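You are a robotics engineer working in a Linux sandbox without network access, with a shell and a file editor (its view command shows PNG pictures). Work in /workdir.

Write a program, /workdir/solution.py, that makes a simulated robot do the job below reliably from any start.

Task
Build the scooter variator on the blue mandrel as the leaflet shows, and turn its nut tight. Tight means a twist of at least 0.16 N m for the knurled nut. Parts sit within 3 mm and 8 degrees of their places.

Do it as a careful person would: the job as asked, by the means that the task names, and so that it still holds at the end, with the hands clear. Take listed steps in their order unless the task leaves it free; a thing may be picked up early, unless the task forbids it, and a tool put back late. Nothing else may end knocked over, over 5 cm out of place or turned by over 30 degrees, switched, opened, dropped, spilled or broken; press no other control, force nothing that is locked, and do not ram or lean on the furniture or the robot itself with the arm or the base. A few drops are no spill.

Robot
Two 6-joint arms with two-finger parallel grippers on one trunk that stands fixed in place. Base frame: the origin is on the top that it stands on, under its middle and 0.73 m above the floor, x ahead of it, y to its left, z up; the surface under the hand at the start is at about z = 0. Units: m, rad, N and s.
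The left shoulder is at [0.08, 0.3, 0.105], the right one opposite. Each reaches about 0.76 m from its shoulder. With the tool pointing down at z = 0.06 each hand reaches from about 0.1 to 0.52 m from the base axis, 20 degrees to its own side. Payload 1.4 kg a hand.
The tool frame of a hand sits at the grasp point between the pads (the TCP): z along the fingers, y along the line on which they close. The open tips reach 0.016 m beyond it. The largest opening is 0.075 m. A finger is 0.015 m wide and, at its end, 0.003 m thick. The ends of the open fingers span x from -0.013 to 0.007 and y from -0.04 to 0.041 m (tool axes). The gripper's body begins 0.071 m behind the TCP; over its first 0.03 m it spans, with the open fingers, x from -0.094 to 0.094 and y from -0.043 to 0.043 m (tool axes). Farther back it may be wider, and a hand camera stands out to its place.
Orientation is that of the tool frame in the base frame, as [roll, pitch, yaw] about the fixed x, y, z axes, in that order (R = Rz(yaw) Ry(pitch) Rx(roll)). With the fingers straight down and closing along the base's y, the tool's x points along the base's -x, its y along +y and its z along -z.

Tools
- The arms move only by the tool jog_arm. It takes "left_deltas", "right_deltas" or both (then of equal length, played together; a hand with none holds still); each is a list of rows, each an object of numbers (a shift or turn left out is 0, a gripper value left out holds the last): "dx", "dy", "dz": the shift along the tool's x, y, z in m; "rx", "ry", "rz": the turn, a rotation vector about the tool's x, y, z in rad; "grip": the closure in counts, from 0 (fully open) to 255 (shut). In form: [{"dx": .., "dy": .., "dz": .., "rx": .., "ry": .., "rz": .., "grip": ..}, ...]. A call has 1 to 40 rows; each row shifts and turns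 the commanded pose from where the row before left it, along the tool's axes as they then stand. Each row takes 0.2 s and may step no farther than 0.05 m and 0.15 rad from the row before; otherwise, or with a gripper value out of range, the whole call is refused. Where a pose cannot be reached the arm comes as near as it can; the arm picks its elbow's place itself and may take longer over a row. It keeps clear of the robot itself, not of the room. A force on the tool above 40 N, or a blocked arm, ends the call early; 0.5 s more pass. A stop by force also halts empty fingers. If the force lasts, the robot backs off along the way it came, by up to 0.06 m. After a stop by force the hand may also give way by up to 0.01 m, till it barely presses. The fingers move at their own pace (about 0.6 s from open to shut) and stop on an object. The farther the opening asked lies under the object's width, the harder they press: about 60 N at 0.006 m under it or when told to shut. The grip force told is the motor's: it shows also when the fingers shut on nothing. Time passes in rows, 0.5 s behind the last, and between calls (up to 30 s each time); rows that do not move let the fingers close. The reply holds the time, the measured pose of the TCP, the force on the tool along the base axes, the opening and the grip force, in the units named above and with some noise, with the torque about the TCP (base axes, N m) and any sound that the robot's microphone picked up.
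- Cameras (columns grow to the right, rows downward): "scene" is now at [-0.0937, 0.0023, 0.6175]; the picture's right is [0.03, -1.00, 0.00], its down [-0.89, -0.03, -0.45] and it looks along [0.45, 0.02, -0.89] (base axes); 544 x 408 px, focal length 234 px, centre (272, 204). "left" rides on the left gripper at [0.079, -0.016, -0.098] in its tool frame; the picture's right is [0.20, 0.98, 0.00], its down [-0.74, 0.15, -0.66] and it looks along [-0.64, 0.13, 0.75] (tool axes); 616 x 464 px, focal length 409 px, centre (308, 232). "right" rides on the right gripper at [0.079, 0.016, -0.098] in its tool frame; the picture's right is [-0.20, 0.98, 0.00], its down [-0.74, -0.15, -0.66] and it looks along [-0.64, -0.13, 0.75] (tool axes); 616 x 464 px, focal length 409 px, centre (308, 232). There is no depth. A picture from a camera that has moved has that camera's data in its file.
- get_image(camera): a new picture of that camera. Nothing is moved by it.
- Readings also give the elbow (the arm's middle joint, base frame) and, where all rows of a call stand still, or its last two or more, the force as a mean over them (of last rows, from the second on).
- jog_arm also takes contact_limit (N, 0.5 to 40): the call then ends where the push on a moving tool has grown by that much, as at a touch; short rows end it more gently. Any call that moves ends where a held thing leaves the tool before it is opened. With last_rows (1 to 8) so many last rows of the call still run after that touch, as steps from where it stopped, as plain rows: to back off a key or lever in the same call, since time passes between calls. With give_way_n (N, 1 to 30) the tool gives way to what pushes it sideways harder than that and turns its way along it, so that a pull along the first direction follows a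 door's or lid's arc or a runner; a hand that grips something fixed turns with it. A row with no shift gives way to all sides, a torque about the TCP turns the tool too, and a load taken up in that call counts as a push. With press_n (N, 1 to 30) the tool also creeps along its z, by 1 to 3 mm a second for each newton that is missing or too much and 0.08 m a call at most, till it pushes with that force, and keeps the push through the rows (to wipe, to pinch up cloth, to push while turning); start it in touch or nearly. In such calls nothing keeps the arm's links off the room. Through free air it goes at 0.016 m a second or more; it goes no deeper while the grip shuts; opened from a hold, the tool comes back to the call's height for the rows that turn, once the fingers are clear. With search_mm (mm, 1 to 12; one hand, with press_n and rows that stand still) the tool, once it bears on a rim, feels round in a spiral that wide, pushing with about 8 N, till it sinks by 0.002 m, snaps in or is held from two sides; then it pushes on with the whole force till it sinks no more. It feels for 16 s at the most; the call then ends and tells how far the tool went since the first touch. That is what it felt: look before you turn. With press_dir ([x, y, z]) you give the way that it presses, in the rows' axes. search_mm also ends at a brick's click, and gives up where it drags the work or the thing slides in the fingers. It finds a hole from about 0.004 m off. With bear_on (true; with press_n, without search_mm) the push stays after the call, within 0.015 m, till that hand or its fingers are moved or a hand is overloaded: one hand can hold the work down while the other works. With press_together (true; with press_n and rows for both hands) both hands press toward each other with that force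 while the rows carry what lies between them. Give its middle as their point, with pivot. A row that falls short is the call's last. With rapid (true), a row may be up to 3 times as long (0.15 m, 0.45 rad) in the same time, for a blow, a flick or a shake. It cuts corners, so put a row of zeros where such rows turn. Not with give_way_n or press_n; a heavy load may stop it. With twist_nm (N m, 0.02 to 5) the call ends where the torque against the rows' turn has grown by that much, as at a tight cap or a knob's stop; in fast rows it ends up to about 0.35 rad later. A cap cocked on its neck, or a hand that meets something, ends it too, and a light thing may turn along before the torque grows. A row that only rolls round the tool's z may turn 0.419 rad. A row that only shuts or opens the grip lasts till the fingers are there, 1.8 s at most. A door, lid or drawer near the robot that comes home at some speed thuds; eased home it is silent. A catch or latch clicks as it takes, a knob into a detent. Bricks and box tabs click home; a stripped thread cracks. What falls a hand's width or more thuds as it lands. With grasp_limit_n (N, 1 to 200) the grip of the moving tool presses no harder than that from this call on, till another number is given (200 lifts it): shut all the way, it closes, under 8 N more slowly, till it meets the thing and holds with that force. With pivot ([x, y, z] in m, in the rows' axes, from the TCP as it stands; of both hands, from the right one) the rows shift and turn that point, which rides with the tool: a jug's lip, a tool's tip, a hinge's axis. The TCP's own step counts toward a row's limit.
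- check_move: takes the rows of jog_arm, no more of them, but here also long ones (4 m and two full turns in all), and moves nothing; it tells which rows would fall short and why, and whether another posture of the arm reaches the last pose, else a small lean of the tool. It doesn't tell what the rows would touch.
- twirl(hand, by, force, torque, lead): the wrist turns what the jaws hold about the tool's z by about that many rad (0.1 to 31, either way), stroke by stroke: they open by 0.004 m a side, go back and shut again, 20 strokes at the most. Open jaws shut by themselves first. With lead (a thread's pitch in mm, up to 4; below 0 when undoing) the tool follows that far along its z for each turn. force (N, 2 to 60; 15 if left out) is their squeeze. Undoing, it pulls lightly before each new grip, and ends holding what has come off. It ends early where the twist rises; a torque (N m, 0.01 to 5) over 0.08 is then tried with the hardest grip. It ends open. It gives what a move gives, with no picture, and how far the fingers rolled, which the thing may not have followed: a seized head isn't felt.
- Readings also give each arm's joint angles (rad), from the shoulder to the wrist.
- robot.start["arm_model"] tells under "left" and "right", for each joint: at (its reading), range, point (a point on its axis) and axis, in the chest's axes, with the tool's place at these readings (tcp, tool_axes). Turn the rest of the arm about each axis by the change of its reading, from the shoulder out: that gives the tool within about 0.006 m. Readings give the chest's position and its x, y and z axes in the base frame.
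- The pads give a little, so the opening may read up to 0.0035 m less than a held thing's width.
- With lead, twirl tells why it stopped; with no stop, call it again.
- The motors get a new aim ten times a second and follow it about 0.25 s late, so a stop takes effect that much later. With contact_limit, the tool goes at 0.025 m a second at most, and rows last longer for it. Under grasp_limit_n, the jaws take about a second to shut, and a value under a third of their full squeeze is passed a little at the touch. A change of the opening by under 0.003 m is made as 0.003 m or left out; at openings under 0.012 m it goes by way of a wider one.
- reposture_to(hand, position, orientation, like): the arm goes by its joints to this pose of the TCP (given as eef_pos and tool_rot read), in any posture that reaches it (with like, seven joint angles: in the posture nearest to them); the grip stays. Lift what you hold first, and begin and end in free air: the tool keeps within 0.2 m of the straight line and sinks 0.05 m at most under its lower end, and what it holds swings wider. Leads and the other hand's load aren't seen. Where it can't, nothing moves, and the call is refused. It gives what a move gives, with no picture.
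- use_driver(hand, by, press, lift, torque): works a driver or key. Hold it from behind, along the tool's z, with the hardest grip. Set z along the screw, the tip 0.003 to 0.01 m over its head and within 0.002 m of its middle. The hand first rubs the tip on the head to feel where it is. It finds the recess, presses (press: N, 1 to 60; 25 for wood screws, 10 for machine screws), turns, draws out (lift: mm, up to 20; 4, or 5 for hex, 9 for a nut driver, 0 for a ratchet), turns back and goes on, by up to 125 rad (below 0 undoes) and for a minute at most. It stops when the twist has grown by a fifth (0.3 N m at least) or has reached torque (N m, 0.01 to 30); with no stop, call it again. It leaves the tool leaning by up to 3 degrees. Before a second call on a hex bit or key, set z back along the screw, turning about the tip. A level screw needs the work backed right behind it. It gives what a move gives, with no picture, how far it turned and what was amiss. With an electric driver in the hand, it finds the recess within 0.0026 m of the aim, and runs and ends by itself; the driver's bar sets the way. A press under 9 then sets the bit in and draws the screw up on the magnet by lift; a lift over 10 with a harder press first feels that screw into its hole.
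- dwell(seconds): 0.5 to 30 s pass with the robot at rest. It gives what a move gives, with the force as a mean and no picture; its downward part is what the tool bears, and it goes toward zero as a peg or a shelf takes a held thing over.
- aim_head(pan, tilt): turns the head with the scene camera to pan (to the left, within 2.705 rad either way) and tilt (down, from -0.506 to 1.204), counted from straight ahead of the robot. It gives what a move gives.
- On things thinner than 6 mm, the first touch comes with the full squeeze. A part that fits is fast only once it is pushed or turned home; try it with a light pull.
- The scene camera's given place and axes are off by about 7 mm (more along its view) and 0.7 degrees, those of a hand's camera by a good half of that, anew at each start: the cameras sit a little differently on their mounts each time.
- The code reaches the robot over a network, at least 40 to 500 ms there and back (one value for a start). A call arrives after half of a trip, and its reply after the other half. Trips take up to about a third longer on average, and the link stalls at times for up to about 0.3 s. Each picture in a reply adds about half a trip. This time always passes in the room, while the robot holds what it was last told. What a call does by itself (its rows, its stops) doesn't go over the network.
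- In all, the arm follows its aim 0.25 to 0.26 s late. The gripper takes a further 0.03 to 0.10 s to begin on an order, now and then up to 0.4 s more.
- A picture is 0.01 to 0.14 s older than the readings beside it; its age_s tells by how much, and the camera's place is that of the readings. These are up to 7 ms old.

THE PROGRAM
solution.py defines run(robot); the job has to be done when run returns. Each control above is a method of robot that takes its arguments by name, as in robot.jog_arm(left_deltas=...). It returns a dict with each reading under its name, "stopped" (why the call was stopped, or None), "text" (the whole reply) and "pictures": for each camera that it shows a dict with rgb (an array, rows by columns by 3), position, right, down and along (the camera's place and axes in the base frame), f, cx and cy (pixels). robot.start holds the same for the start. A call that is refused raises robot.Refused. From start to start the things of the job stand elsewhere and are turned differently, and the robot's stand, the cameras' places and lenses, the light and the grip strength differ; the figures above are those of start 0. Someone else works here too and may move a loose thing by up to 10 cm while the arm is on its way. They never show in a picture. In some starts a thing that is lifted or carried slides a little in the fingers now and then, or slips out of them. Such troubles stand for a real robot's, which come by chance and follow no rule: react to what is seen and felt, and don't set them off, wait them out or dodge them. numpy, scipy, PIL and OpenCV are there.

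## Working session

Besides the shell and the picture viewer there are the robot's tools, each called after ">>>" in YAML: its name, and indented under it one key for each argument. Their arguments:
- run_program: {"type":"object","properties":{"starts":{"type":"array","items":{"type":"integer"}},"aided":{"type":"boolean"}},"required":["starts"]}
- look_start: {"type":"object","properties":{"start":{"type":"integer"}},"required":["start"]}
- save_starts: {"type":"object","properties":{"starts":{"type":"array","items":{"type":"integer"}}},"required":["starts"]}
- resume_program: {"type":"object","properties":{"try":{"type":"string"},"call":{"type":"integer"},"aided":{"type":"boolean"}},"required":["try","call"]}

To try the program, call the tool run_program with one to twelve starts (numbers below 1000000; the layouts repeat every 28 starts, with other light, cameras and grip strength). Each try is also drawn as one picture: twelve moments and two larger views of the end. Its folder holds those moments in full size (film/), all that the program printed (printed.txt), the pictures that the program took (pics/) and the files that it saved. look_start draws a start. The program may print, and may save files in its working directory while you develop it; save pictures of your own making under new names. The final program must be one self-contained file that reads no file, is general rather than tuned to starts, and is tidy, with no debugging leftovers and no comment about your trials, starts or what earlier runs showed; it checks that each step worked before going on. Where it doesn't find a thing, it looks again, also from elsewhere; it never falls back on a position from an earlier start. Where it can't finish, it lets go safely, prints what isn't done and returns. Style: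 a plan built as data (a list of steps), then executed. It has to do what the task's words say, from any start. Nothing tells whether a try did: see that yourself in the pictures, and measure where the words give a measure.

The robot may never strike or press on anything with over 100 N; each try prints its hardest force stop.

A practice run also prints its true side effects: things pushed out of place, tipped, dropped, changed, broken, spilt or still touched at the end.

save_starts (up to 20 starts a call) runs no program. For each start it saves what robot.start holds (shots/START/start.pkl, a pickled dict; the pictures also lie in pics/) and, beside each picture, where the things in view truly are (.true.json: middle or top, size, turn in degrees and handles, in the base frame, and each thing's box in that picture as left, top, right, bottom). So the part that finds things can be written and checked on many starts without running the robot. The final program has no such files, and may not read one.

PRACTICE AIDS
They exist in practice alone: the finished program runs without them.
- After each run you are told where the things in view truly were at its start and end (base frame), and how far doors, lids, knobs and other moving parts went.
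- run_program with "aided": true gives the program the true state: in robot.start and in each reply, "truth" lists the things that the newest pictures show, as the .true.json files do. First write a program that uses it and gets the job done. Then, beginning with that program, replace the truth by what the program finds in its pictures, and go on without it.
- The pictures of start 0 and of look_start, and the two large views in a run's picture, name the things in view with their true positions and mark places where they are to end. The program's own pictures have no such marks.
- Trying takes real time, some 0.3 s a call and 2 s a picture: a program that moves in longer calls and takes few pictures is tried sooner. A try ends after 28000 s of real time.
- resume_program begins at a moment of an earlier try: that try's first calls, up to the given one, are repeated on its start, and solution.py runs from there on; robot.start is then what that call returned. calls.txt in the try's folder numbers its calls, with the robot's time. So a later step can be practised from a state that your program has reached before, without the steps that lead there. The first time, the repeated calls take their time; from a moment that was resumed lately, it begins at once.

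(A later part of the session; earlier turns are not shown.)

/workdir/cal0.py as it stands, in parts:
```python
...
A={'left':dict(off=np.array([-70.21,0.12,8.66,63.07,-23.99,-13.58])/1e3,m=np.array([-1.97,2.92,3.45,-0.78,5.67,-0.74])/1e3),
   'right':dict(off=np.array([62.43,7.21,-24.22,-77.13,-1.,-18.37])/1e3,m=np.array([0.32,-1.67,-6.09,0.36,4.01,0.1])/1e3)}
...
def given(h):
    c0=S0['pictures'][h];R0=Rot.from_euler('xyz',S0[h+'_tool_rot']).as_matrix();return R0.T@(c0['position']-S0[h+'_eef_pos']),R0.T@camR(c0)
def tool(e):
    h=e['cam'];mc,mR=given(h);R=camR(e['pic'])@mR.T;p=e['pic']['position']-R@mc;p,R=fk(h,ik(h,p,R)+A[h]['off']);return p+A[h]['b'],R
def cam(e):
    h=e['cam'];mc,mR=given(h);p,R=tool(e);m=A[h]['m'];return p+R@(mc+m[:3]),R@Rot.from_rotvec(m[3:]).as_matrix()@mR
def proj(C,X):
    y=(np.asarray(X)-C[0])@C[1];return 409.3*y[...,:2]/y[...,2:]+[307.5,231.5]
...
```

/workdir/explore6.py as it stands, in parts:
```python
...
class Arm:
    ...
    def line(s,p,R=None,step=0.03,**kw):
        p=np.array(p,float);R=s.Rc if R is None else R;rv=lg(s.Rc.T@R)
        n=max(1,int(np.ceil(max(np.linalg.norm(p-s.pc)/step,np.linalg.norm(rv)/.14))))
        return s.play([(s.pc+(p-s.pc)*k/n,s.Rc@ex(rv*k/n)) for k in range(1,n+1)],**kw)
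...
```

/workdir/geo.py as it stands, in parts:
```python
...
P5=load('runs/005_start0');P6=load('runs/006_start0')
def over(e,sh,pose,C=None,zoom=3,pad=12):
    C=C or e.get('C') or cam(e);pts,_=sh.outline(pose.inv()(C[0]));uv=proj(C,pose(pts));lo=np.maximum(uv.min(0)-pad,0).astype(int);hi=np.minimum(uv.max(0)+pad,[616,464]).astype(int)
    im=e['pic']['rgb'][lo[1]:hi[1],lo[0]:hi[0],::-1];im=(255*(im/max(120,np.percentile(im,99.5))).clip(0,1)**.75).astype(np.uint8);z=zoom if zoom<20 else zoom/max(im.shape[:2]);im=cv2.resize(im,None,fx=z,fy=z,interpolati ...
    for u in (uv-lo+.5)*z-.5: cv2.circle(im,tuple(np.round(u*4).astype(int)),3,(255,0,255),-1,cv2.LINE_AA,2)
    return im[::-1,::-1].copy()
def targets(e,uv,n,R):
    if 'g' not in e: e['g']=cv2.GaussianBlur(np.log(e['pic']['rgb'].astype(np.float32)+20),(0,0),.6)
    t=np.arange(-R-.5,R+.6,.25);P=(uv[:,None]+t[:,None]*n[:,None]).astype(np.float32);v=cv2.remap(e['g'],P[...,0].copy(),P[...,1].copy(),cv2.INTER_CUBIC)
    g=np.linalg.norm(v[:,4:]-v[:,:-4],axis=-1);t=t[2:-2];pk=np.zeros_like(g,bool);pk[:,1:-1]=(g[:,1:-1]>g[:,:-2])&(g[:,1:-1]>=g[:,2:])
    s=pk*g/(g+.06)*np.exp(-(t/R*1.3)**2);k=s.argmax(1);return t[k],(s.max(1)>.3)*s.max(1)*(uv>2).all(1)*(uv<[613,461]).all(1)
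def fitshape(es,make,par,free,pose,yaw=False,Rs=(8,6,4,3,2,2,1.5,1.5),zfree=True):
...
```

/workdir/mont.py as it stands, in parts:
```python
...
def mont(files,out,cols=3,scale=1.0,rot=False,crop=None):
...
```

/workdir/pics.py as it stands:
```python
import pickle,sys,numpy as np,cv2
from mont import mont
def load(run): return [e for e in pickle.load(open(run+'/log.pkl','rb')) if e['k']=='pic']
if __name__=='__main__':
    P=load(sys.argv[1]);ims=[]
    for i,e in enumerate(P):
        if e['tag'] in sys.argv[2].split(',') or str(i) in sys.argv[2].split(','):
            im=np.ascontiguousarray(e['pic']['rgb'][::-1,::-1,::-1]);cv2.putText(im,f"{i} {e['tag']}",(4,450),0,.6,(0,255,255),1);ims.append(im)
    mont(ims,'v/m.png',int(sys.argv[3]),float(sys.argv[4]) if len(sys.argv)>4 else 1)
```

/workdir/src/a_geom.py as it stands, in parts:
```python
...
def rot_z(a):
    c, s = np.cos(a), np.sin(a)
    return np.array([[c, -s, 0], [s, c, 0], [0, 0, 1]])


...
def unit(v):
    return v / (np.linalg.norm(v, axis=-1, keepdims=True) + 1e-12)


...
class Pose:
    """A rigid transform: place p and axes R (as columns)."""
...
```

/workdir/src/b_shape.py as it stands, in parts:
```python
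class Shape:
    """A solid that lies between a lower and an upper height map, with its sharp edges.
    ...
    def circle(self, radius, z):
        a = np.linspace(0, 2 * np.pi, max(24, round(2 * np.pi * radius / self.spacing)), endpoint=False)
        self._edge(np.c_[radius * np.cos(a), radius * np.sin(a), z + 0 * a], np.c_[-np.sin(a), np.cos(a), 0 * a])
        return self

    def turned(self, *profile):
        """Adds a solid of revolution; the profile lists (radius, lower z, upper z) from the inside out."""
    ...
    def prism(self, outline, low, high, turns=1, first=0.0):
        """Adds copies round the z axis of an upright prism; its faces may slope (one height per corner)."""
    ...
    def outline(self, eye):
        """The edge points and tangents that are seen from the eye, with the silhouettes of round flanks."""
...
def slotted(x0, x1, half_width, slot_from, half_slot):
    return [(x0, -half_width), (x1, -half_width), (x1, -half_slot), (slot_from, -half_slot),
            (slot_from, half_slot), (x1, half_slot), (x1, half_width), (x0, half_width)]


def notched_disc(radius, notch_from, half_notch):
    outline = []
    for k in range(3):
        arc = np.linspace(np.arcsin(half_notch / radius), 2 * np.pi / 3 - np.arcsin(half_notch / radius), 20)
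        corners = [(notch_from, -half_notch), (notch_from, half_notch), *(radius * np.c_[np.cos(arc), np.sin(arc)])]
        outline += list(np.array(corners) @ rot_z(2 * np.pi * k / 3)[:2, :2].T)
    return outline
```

View /workdir/v/m.png

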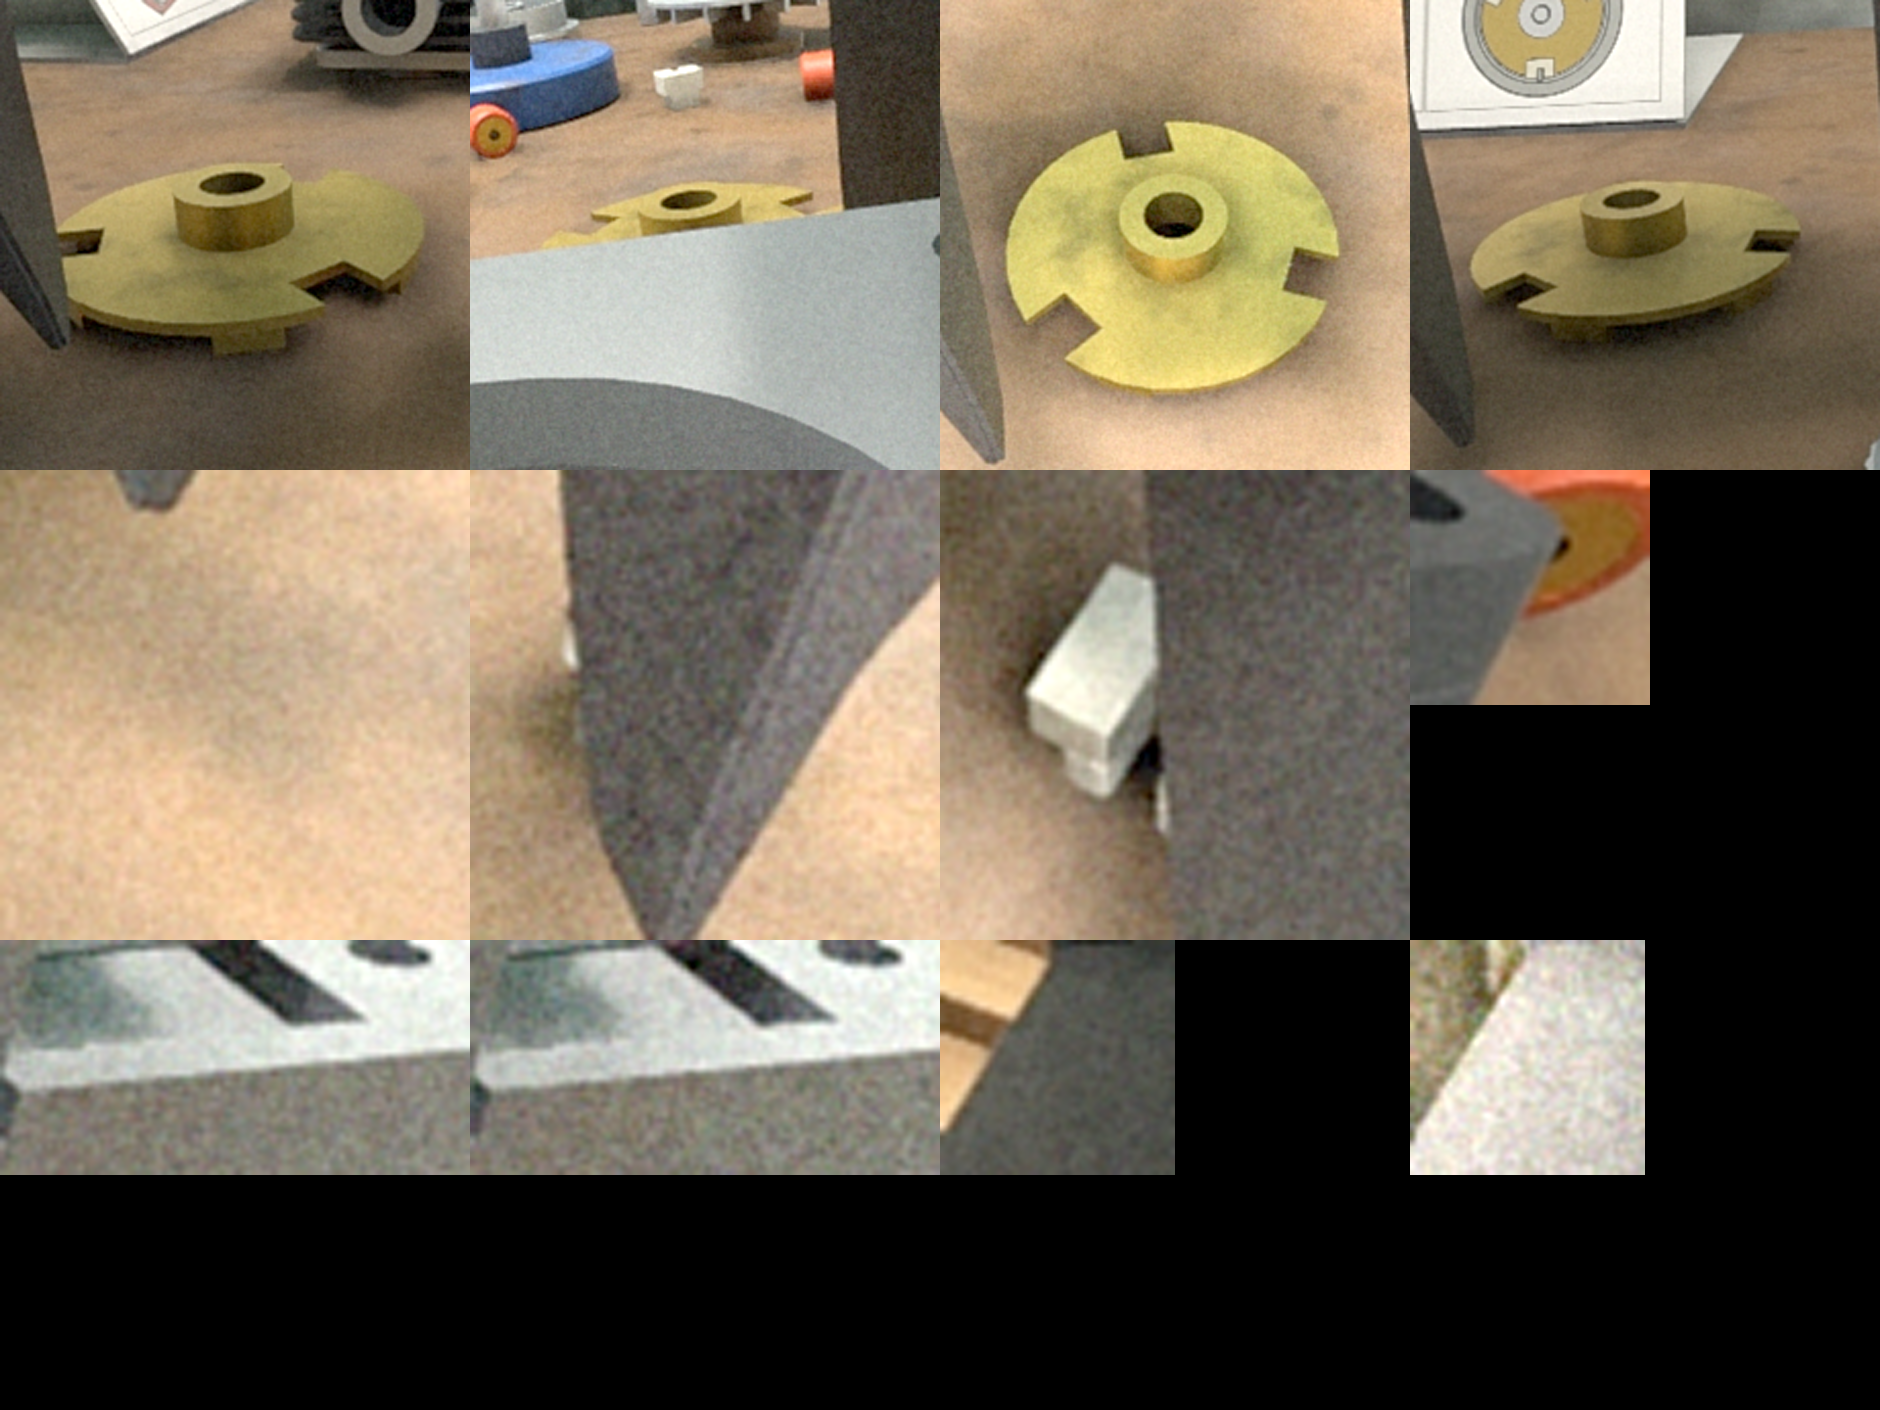

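```bash
cd /workdir && cat > g3.py <<'E'
from geo import *
def crop(e,X,n=90,o=155):
    im=e['pic']['rgb'][::-1,::-1,::-1];u=(np.array([615,463])-proj(cam(e),X)).astype(int).clip(0,[615,463]);c=im[max(0,u[1]-n):u[1]+n,max(0,u[0]-n):u[0]+n];c=(255*(c/np.percentile(c,99.7)).clip(0,1)**.7).astype(np.uint8);return cv2.resize(c,None,fx=o/n,fy=o/n,interpolation=cv2.INTER_CUBIC)
def ramp(rb=7.1,rh=13,z0=6,z1=8.5,r=41.5,n0=31,nh=6.5):
    return Shape(44).turned((rb,z0,18),(rh,z0,18)).prism(notched_disc(r,n0,nh),z0,z1)
def ring(rb=7.2,r=12,h=34,c=.8): return Shape(18).turned((rb,0,h),(r-c,0,h),(r,c,h-c))
if __name__=='__main__':
    par=dict(rb=7.1,rh=13,z0=6,z1=8.5,r=41.5,n0=31,nh=6.5);es=[P6[11],P6[13],P5[15]]
    for yaw in (24,):
        sh,po=fitshape(es,ramp,par,list(par),Pose([.359,-.176,.001],rot_z(np.radians(yaw))),yaw=True,Rs=(10,8,6,4,3,3,2,2,1.5,1.5))
    ims=[over(e,sh,po,zoom=310) for e in es]
    print([ (t['name'],t['centre'],t['yaw']) for t in P5[21]['truth'] or [] if 'nut' in t['name']])
    mont(ims+[crop(P5[i],[.116,-.116,.008],45) for i in (16,17,18,19,20)]+[crop(P5[i],[.361,0,.008],30) for i in (6,7,8,9)],'v/m.png',4)
E
python g3.py && echo ok
```

```text
{'rb': 6.86, 'rh': 12.92, 'z0': 5.09, 'z1': 7.54, 'r': 41.28, 'n0': 29.39, 'nh': 6.77} [ 357.7 -174.4    2. ] 24.1 [-0.5 -0.4 -1.5  0.8  1.1  0.6 -0.3 -0.7  1. ] rms 0.24
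[]
ok
```

View /workdir/v/m.png

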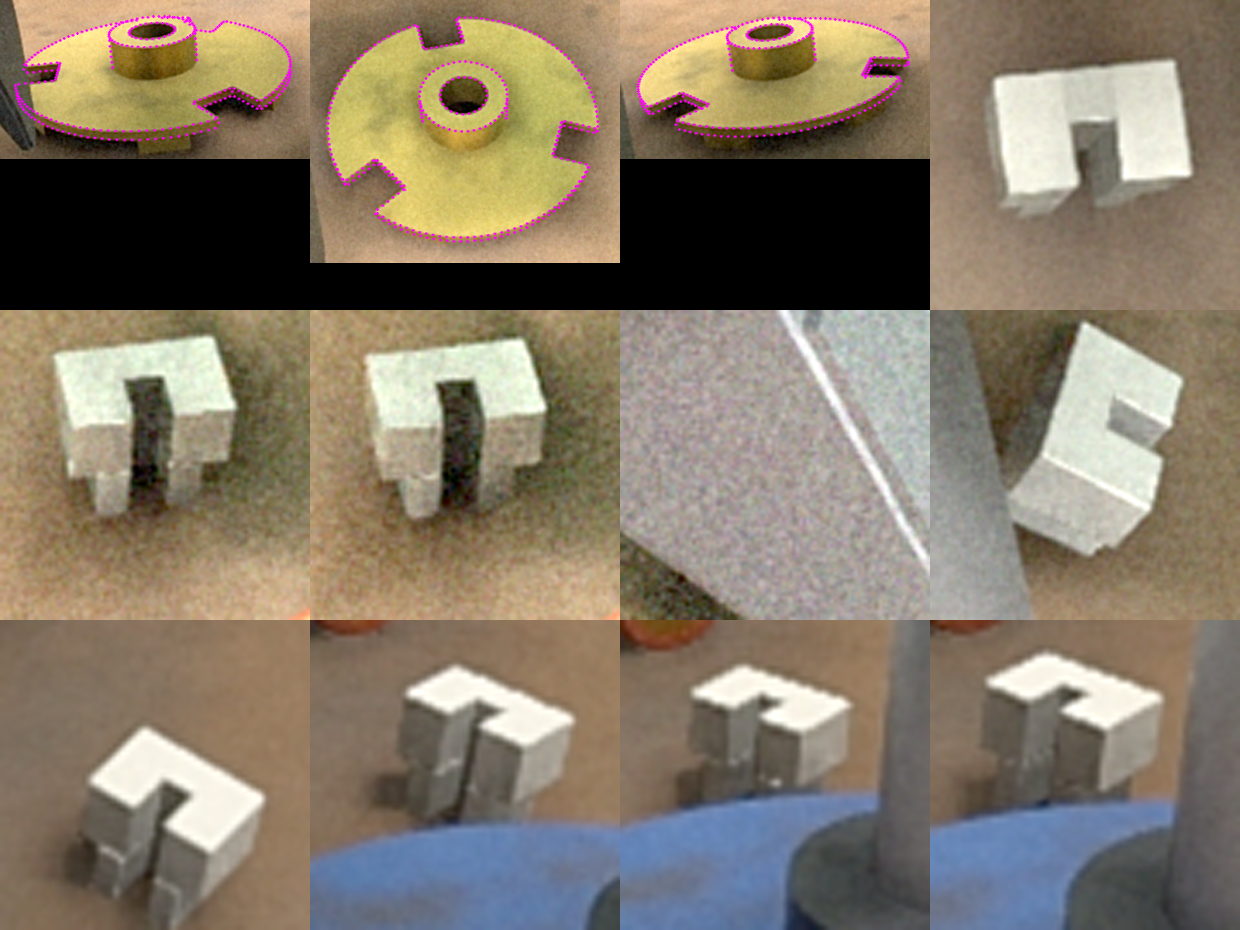

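```bash
cd /workdir && cat > g4.py <<'E'
from g3 import *
def slide(hw=9.5,fw=6,zs=8,s0=-.5,sw=2.2,x0=-6,x1=6):
    return Shape(13).prism(slotted(x0,x1,hw,s0,sw),zs,17).prism(slotted(x0,x1,fw,s0,sw),0,zs)
par=dict(hw=9.5,fw=6,zs=8,s0=-.5,sw=2.2,x0=-6,x1=6);ims=[]
def coarse(es,sh,p,yaws):
    best=None
    for yaw in yaws:
        po=Pose(p,rot_z(np.radians(yaw)));sc=0
        for e in es:
            C=cam(e);pts,tg=sh.outline(po.inv()(C[0]));uv=proj(C,po(pts));t2=proj(C,po(pts+1e-4*tg))-uv;nr=unit(t2[:,::-1]*[1,-1]);sc+=targets(e,uv,nr,4)[1].mean()
        if best is None or sc>best[0]: best=sc,po
    return best[1]
for es,p,yaw in (([P5[i] for i in (16,17,20)],[.116,-.116,.001],-112),([P5[i] for i in (6,7,9)],[.361,0,.001],108)):
    po=Pose(p,rot_z(np.radians(yaw)));sh,po=fitshape(es,slide,par,[],po,yaw=True,Rs=(8,6,4,3))
    sh,po=fitshape(es,slide,par,list(par)[:-1],po,yaw=True,Rs=(4,4,3,3,2,2,1.5,1.5));ims+=[over(e,sh,po,zoom=310) for e in es]
es=[P5[i] for i in (15,21,22)];par=dict(rb=6,r=16,h=14,c=.8)
import json
p=[t for f in ('scene','left','right') for t in json.load(open(f'shots/0/pics/000_{f}.true.json'))['things'] if 'knurl' in t['name']][0]['centre'];print(p)
sh,po=fitshape(es,ring,par,['rb','r','c'],Pose([p[0],p[1],.001]),Rs=(10,8,6,4,3,3,2,2,1.5));ims+=[over(e,sh,po,zoom=310) for e in es]
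es=[P5[i] for i in (1,2,3)];par=dict(rb=7.2,r=12,h=34,c=1)
sh,po=fitshape(es,ring,par,['rb','r','c'],Pose([.347,.294,.001]),Rs=(10,8,6,4,3,3,2,2,1.5));ims+=[over(e,sh,po,zoom=310) for e in es]
mont(ims,'v/m.png',6)
E
python g4.py && echo ok
```

```text
{'hw': 9.5, 'fw': 6, 'zs': 8, 's0': -0.5, 'sw': 2.2, 'x0': -6, 'x1': 6} [ 116.7 -115.5   -0.9] -110.3 [ 0.2 -0.8  0.7  0.8 -0.2 -0.5 -1.   1.  -0.2] rms 0.49
{'hw': 9.16, 'fw': 5.77, 'zs': 7.95, 's0': -0.34, 'sw': 1.89, 'x0': -5.81, 'x1': 6} [ 116.5 -115.2   -0. ] -108.8 [ 0.2 -0.2 -0.   0.2  0.4  0.2 -0.4 -0.1 -0.2] rms 0.23
{'hw': 9.5, 'fw': 6, 'zs': 8, 's0': -0.5, 'sw': 2.2, 'x0': -6, 'x1': 6} [359.8   0.5   2. ] 107.2 [ 0.2 -0.5  0.6 -0.2  0.3 -0.5  0.   0.2 -0.1] rms 0.43
{'hw': 9.13, 'fw': 5.79, 'zs': 7.9, 's0': -0.76, 'sw': 2.42, 'x0': -6.54, 'x1': 6} [358.    2.    3.5] 109.3 [ 0.  -0.2  0.1 -0.   0.  -0.2  0.   0.2  0.1] rms 0.21Traceback (most recent call last):
  File "/workdir/g4.py", line 18, in <module>
    p=[t for f in ('scene','left','right') for t in json.load(open(f'shots/0/pics/000_{f}.true.json'))['things'] if 'knurl' in t['name']][0]['centre'];print(p)
      ~~~~~~~~~~~~~~~~~~~~~~~~~~~~~~~~~~~~~~~~~~~~~~~~~~~~~~~~~~~~~~~~~~~~~~~~~~~~~~~~~~~~~~~~~~~~~~~~~~~~~~~~~~~~~~~~~~~~~~~~~~~~~~~~~~~^^^
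IndexError: list index out of range
```

View /workdir/v/m.png

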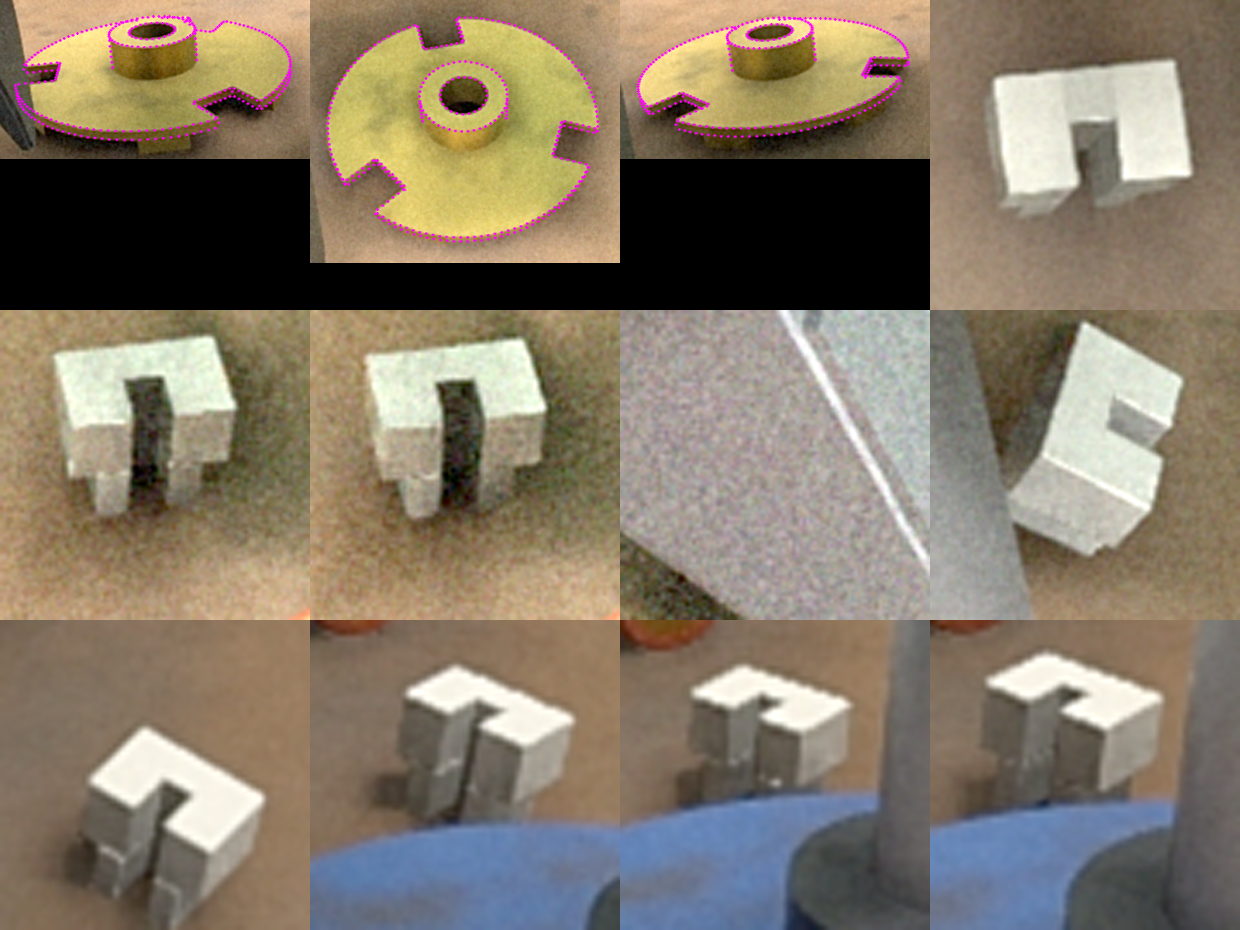

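```bash
cd /workdir && cat > g5.py <<'E'
from geo import *
from cal0 import A,given
def own(h):
    mc,mR=given(h);m=A[h]['m'];return mc+m[:3],exp(m[3:])@mR
FING=np.array([[6,0,14],[2,0,16],[-7,0,14],[6,3,14],[-7,3,14],[-50,0,-35],[-90,0,-60],[-90,20,-60],[6,0,-60],[6,25,-60]],float)
def draw(im,C,V,z=1,col=(255,0,255)):
    u=(proj(C,V)+.5)*z-.5
    for k,p in enumerate(u):
        if np.abs(p).max()<5000: cv2.circle(im,tuple(np.round(p).astype(int)),2,col,-1)
    return im
if __name__=='__main__':
    ims=[]
    for i in (24,25,26,28):
        e=P5[i];g=e['o']['right_finger_gap'];print(g)
        im=(255*(e['pic']['rgb'][...,::-1]/255)**.5).astype(np.uint8)
        for s in (1,-1): draw(im,own('right'),(FING*[1,s,1]+[0,s*g*500,0])*MM)
        for x in range(0,616,50): cv2.line(im,(x,0),(x,6),(0,255,0));cv2.putText(im,str(x),(x,18),0,.35,(0,255,0))
        for y in range(50,464,50): cv2.line(im,(0,y),(6,y),(0,255,0));cv2.putText(im,str(y),(8,y+4),0,.35,(0,255,0))
        ims.append(im)
    mont(ims,'v/m.png',2,1.3)
E
python g5.py && echo ok
```

```text
0.075
0.0461
0.025
0.0
ok
```

View /workdir/v/m.png

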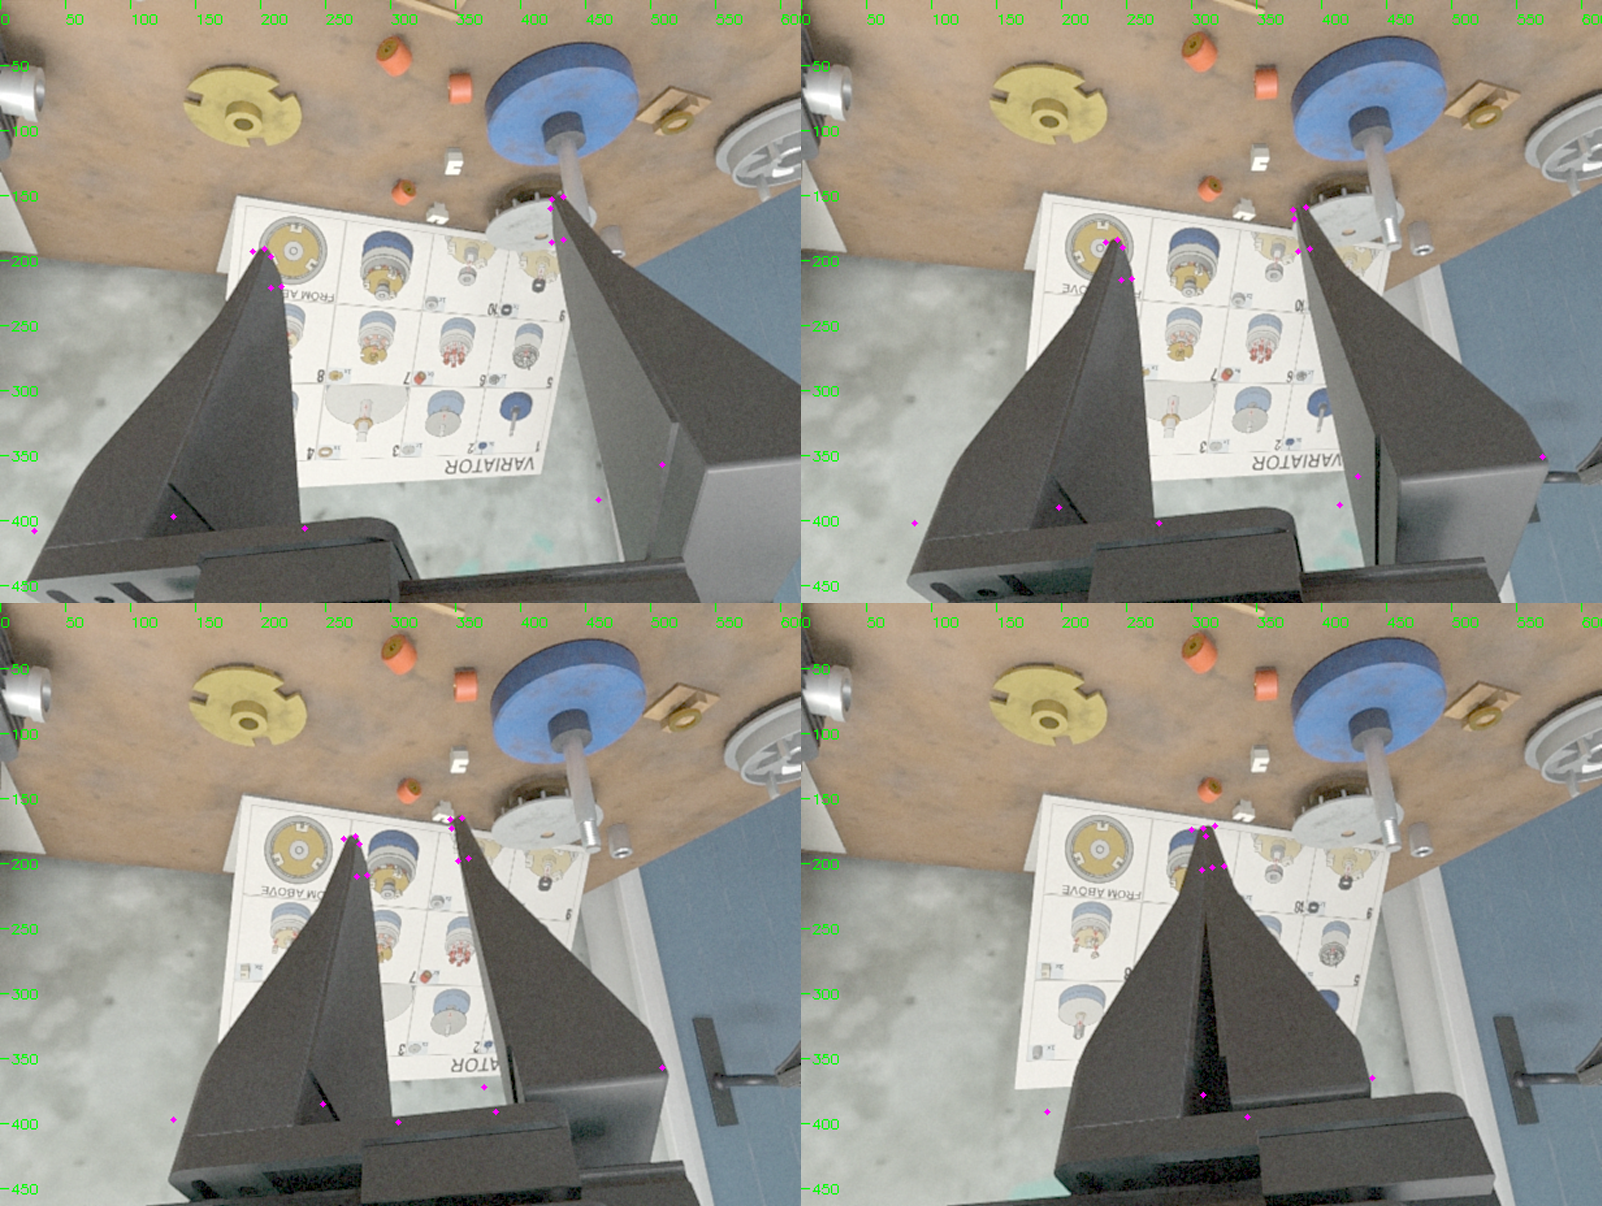

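```bash
cd /workdir && cat > g6.py <<'E'
from geo import *
from scipy.spatial import ConvexHull
def block(x0,x1,y0,y1,z0,z1): return [(x,y,z) for x in (x0,x1) for y in (y0,y1) for z in (z0,z1)]
def drum(r,z0,z1): return [(-44+r*np.cos(a),r*np.sin(a),z) for a in np.arange(8)*np.pi/4+np.pi/8 for z in (z0,z1)]
TIP=block(-7,6.5,0,2,15,15.5)+block(-23,6.5,0,4,0,.1)
FING=block(-23,6.5,0,4,0,.1)+block(-80,6.5,1.5,23,-52,-51.9)+block(-92,6.5,2,25,-71,-62)
BODY=[block(-96,8,-50,50,-100,-71),drum(38,-200,-100),block(70,112,-4,38,-135,-90),block(0,80,-10,30,-135,-95)]
ims=[]
for i in (1,3,5,7,9):
    T=tool(P6[i]);T=Pose(*T);e=P6[i+1];C=cam(e);g=P6[i]['o']['right_finger_gap']*500
    im=(255*(e['pic']['rgb'][...,::-1]/255)**.5).astype(np.uint8)
    for V in [np.array(F)*[1,s,1]+[0,s*g,0] for F in (TIP,FING) for s in (1,-1)]+BODY:
        u=proj(C,T(np.array(V)*MM));cv2.polylines(im,[cv2.convexHull(np.round(u).astype(np.int32))],True,(255,0,255),1)
    ims.append(im[::-1,::-1])
mont(ims,'v/m.png',3,1)
E
python g6.py && echo ok
```

```text
ok
```

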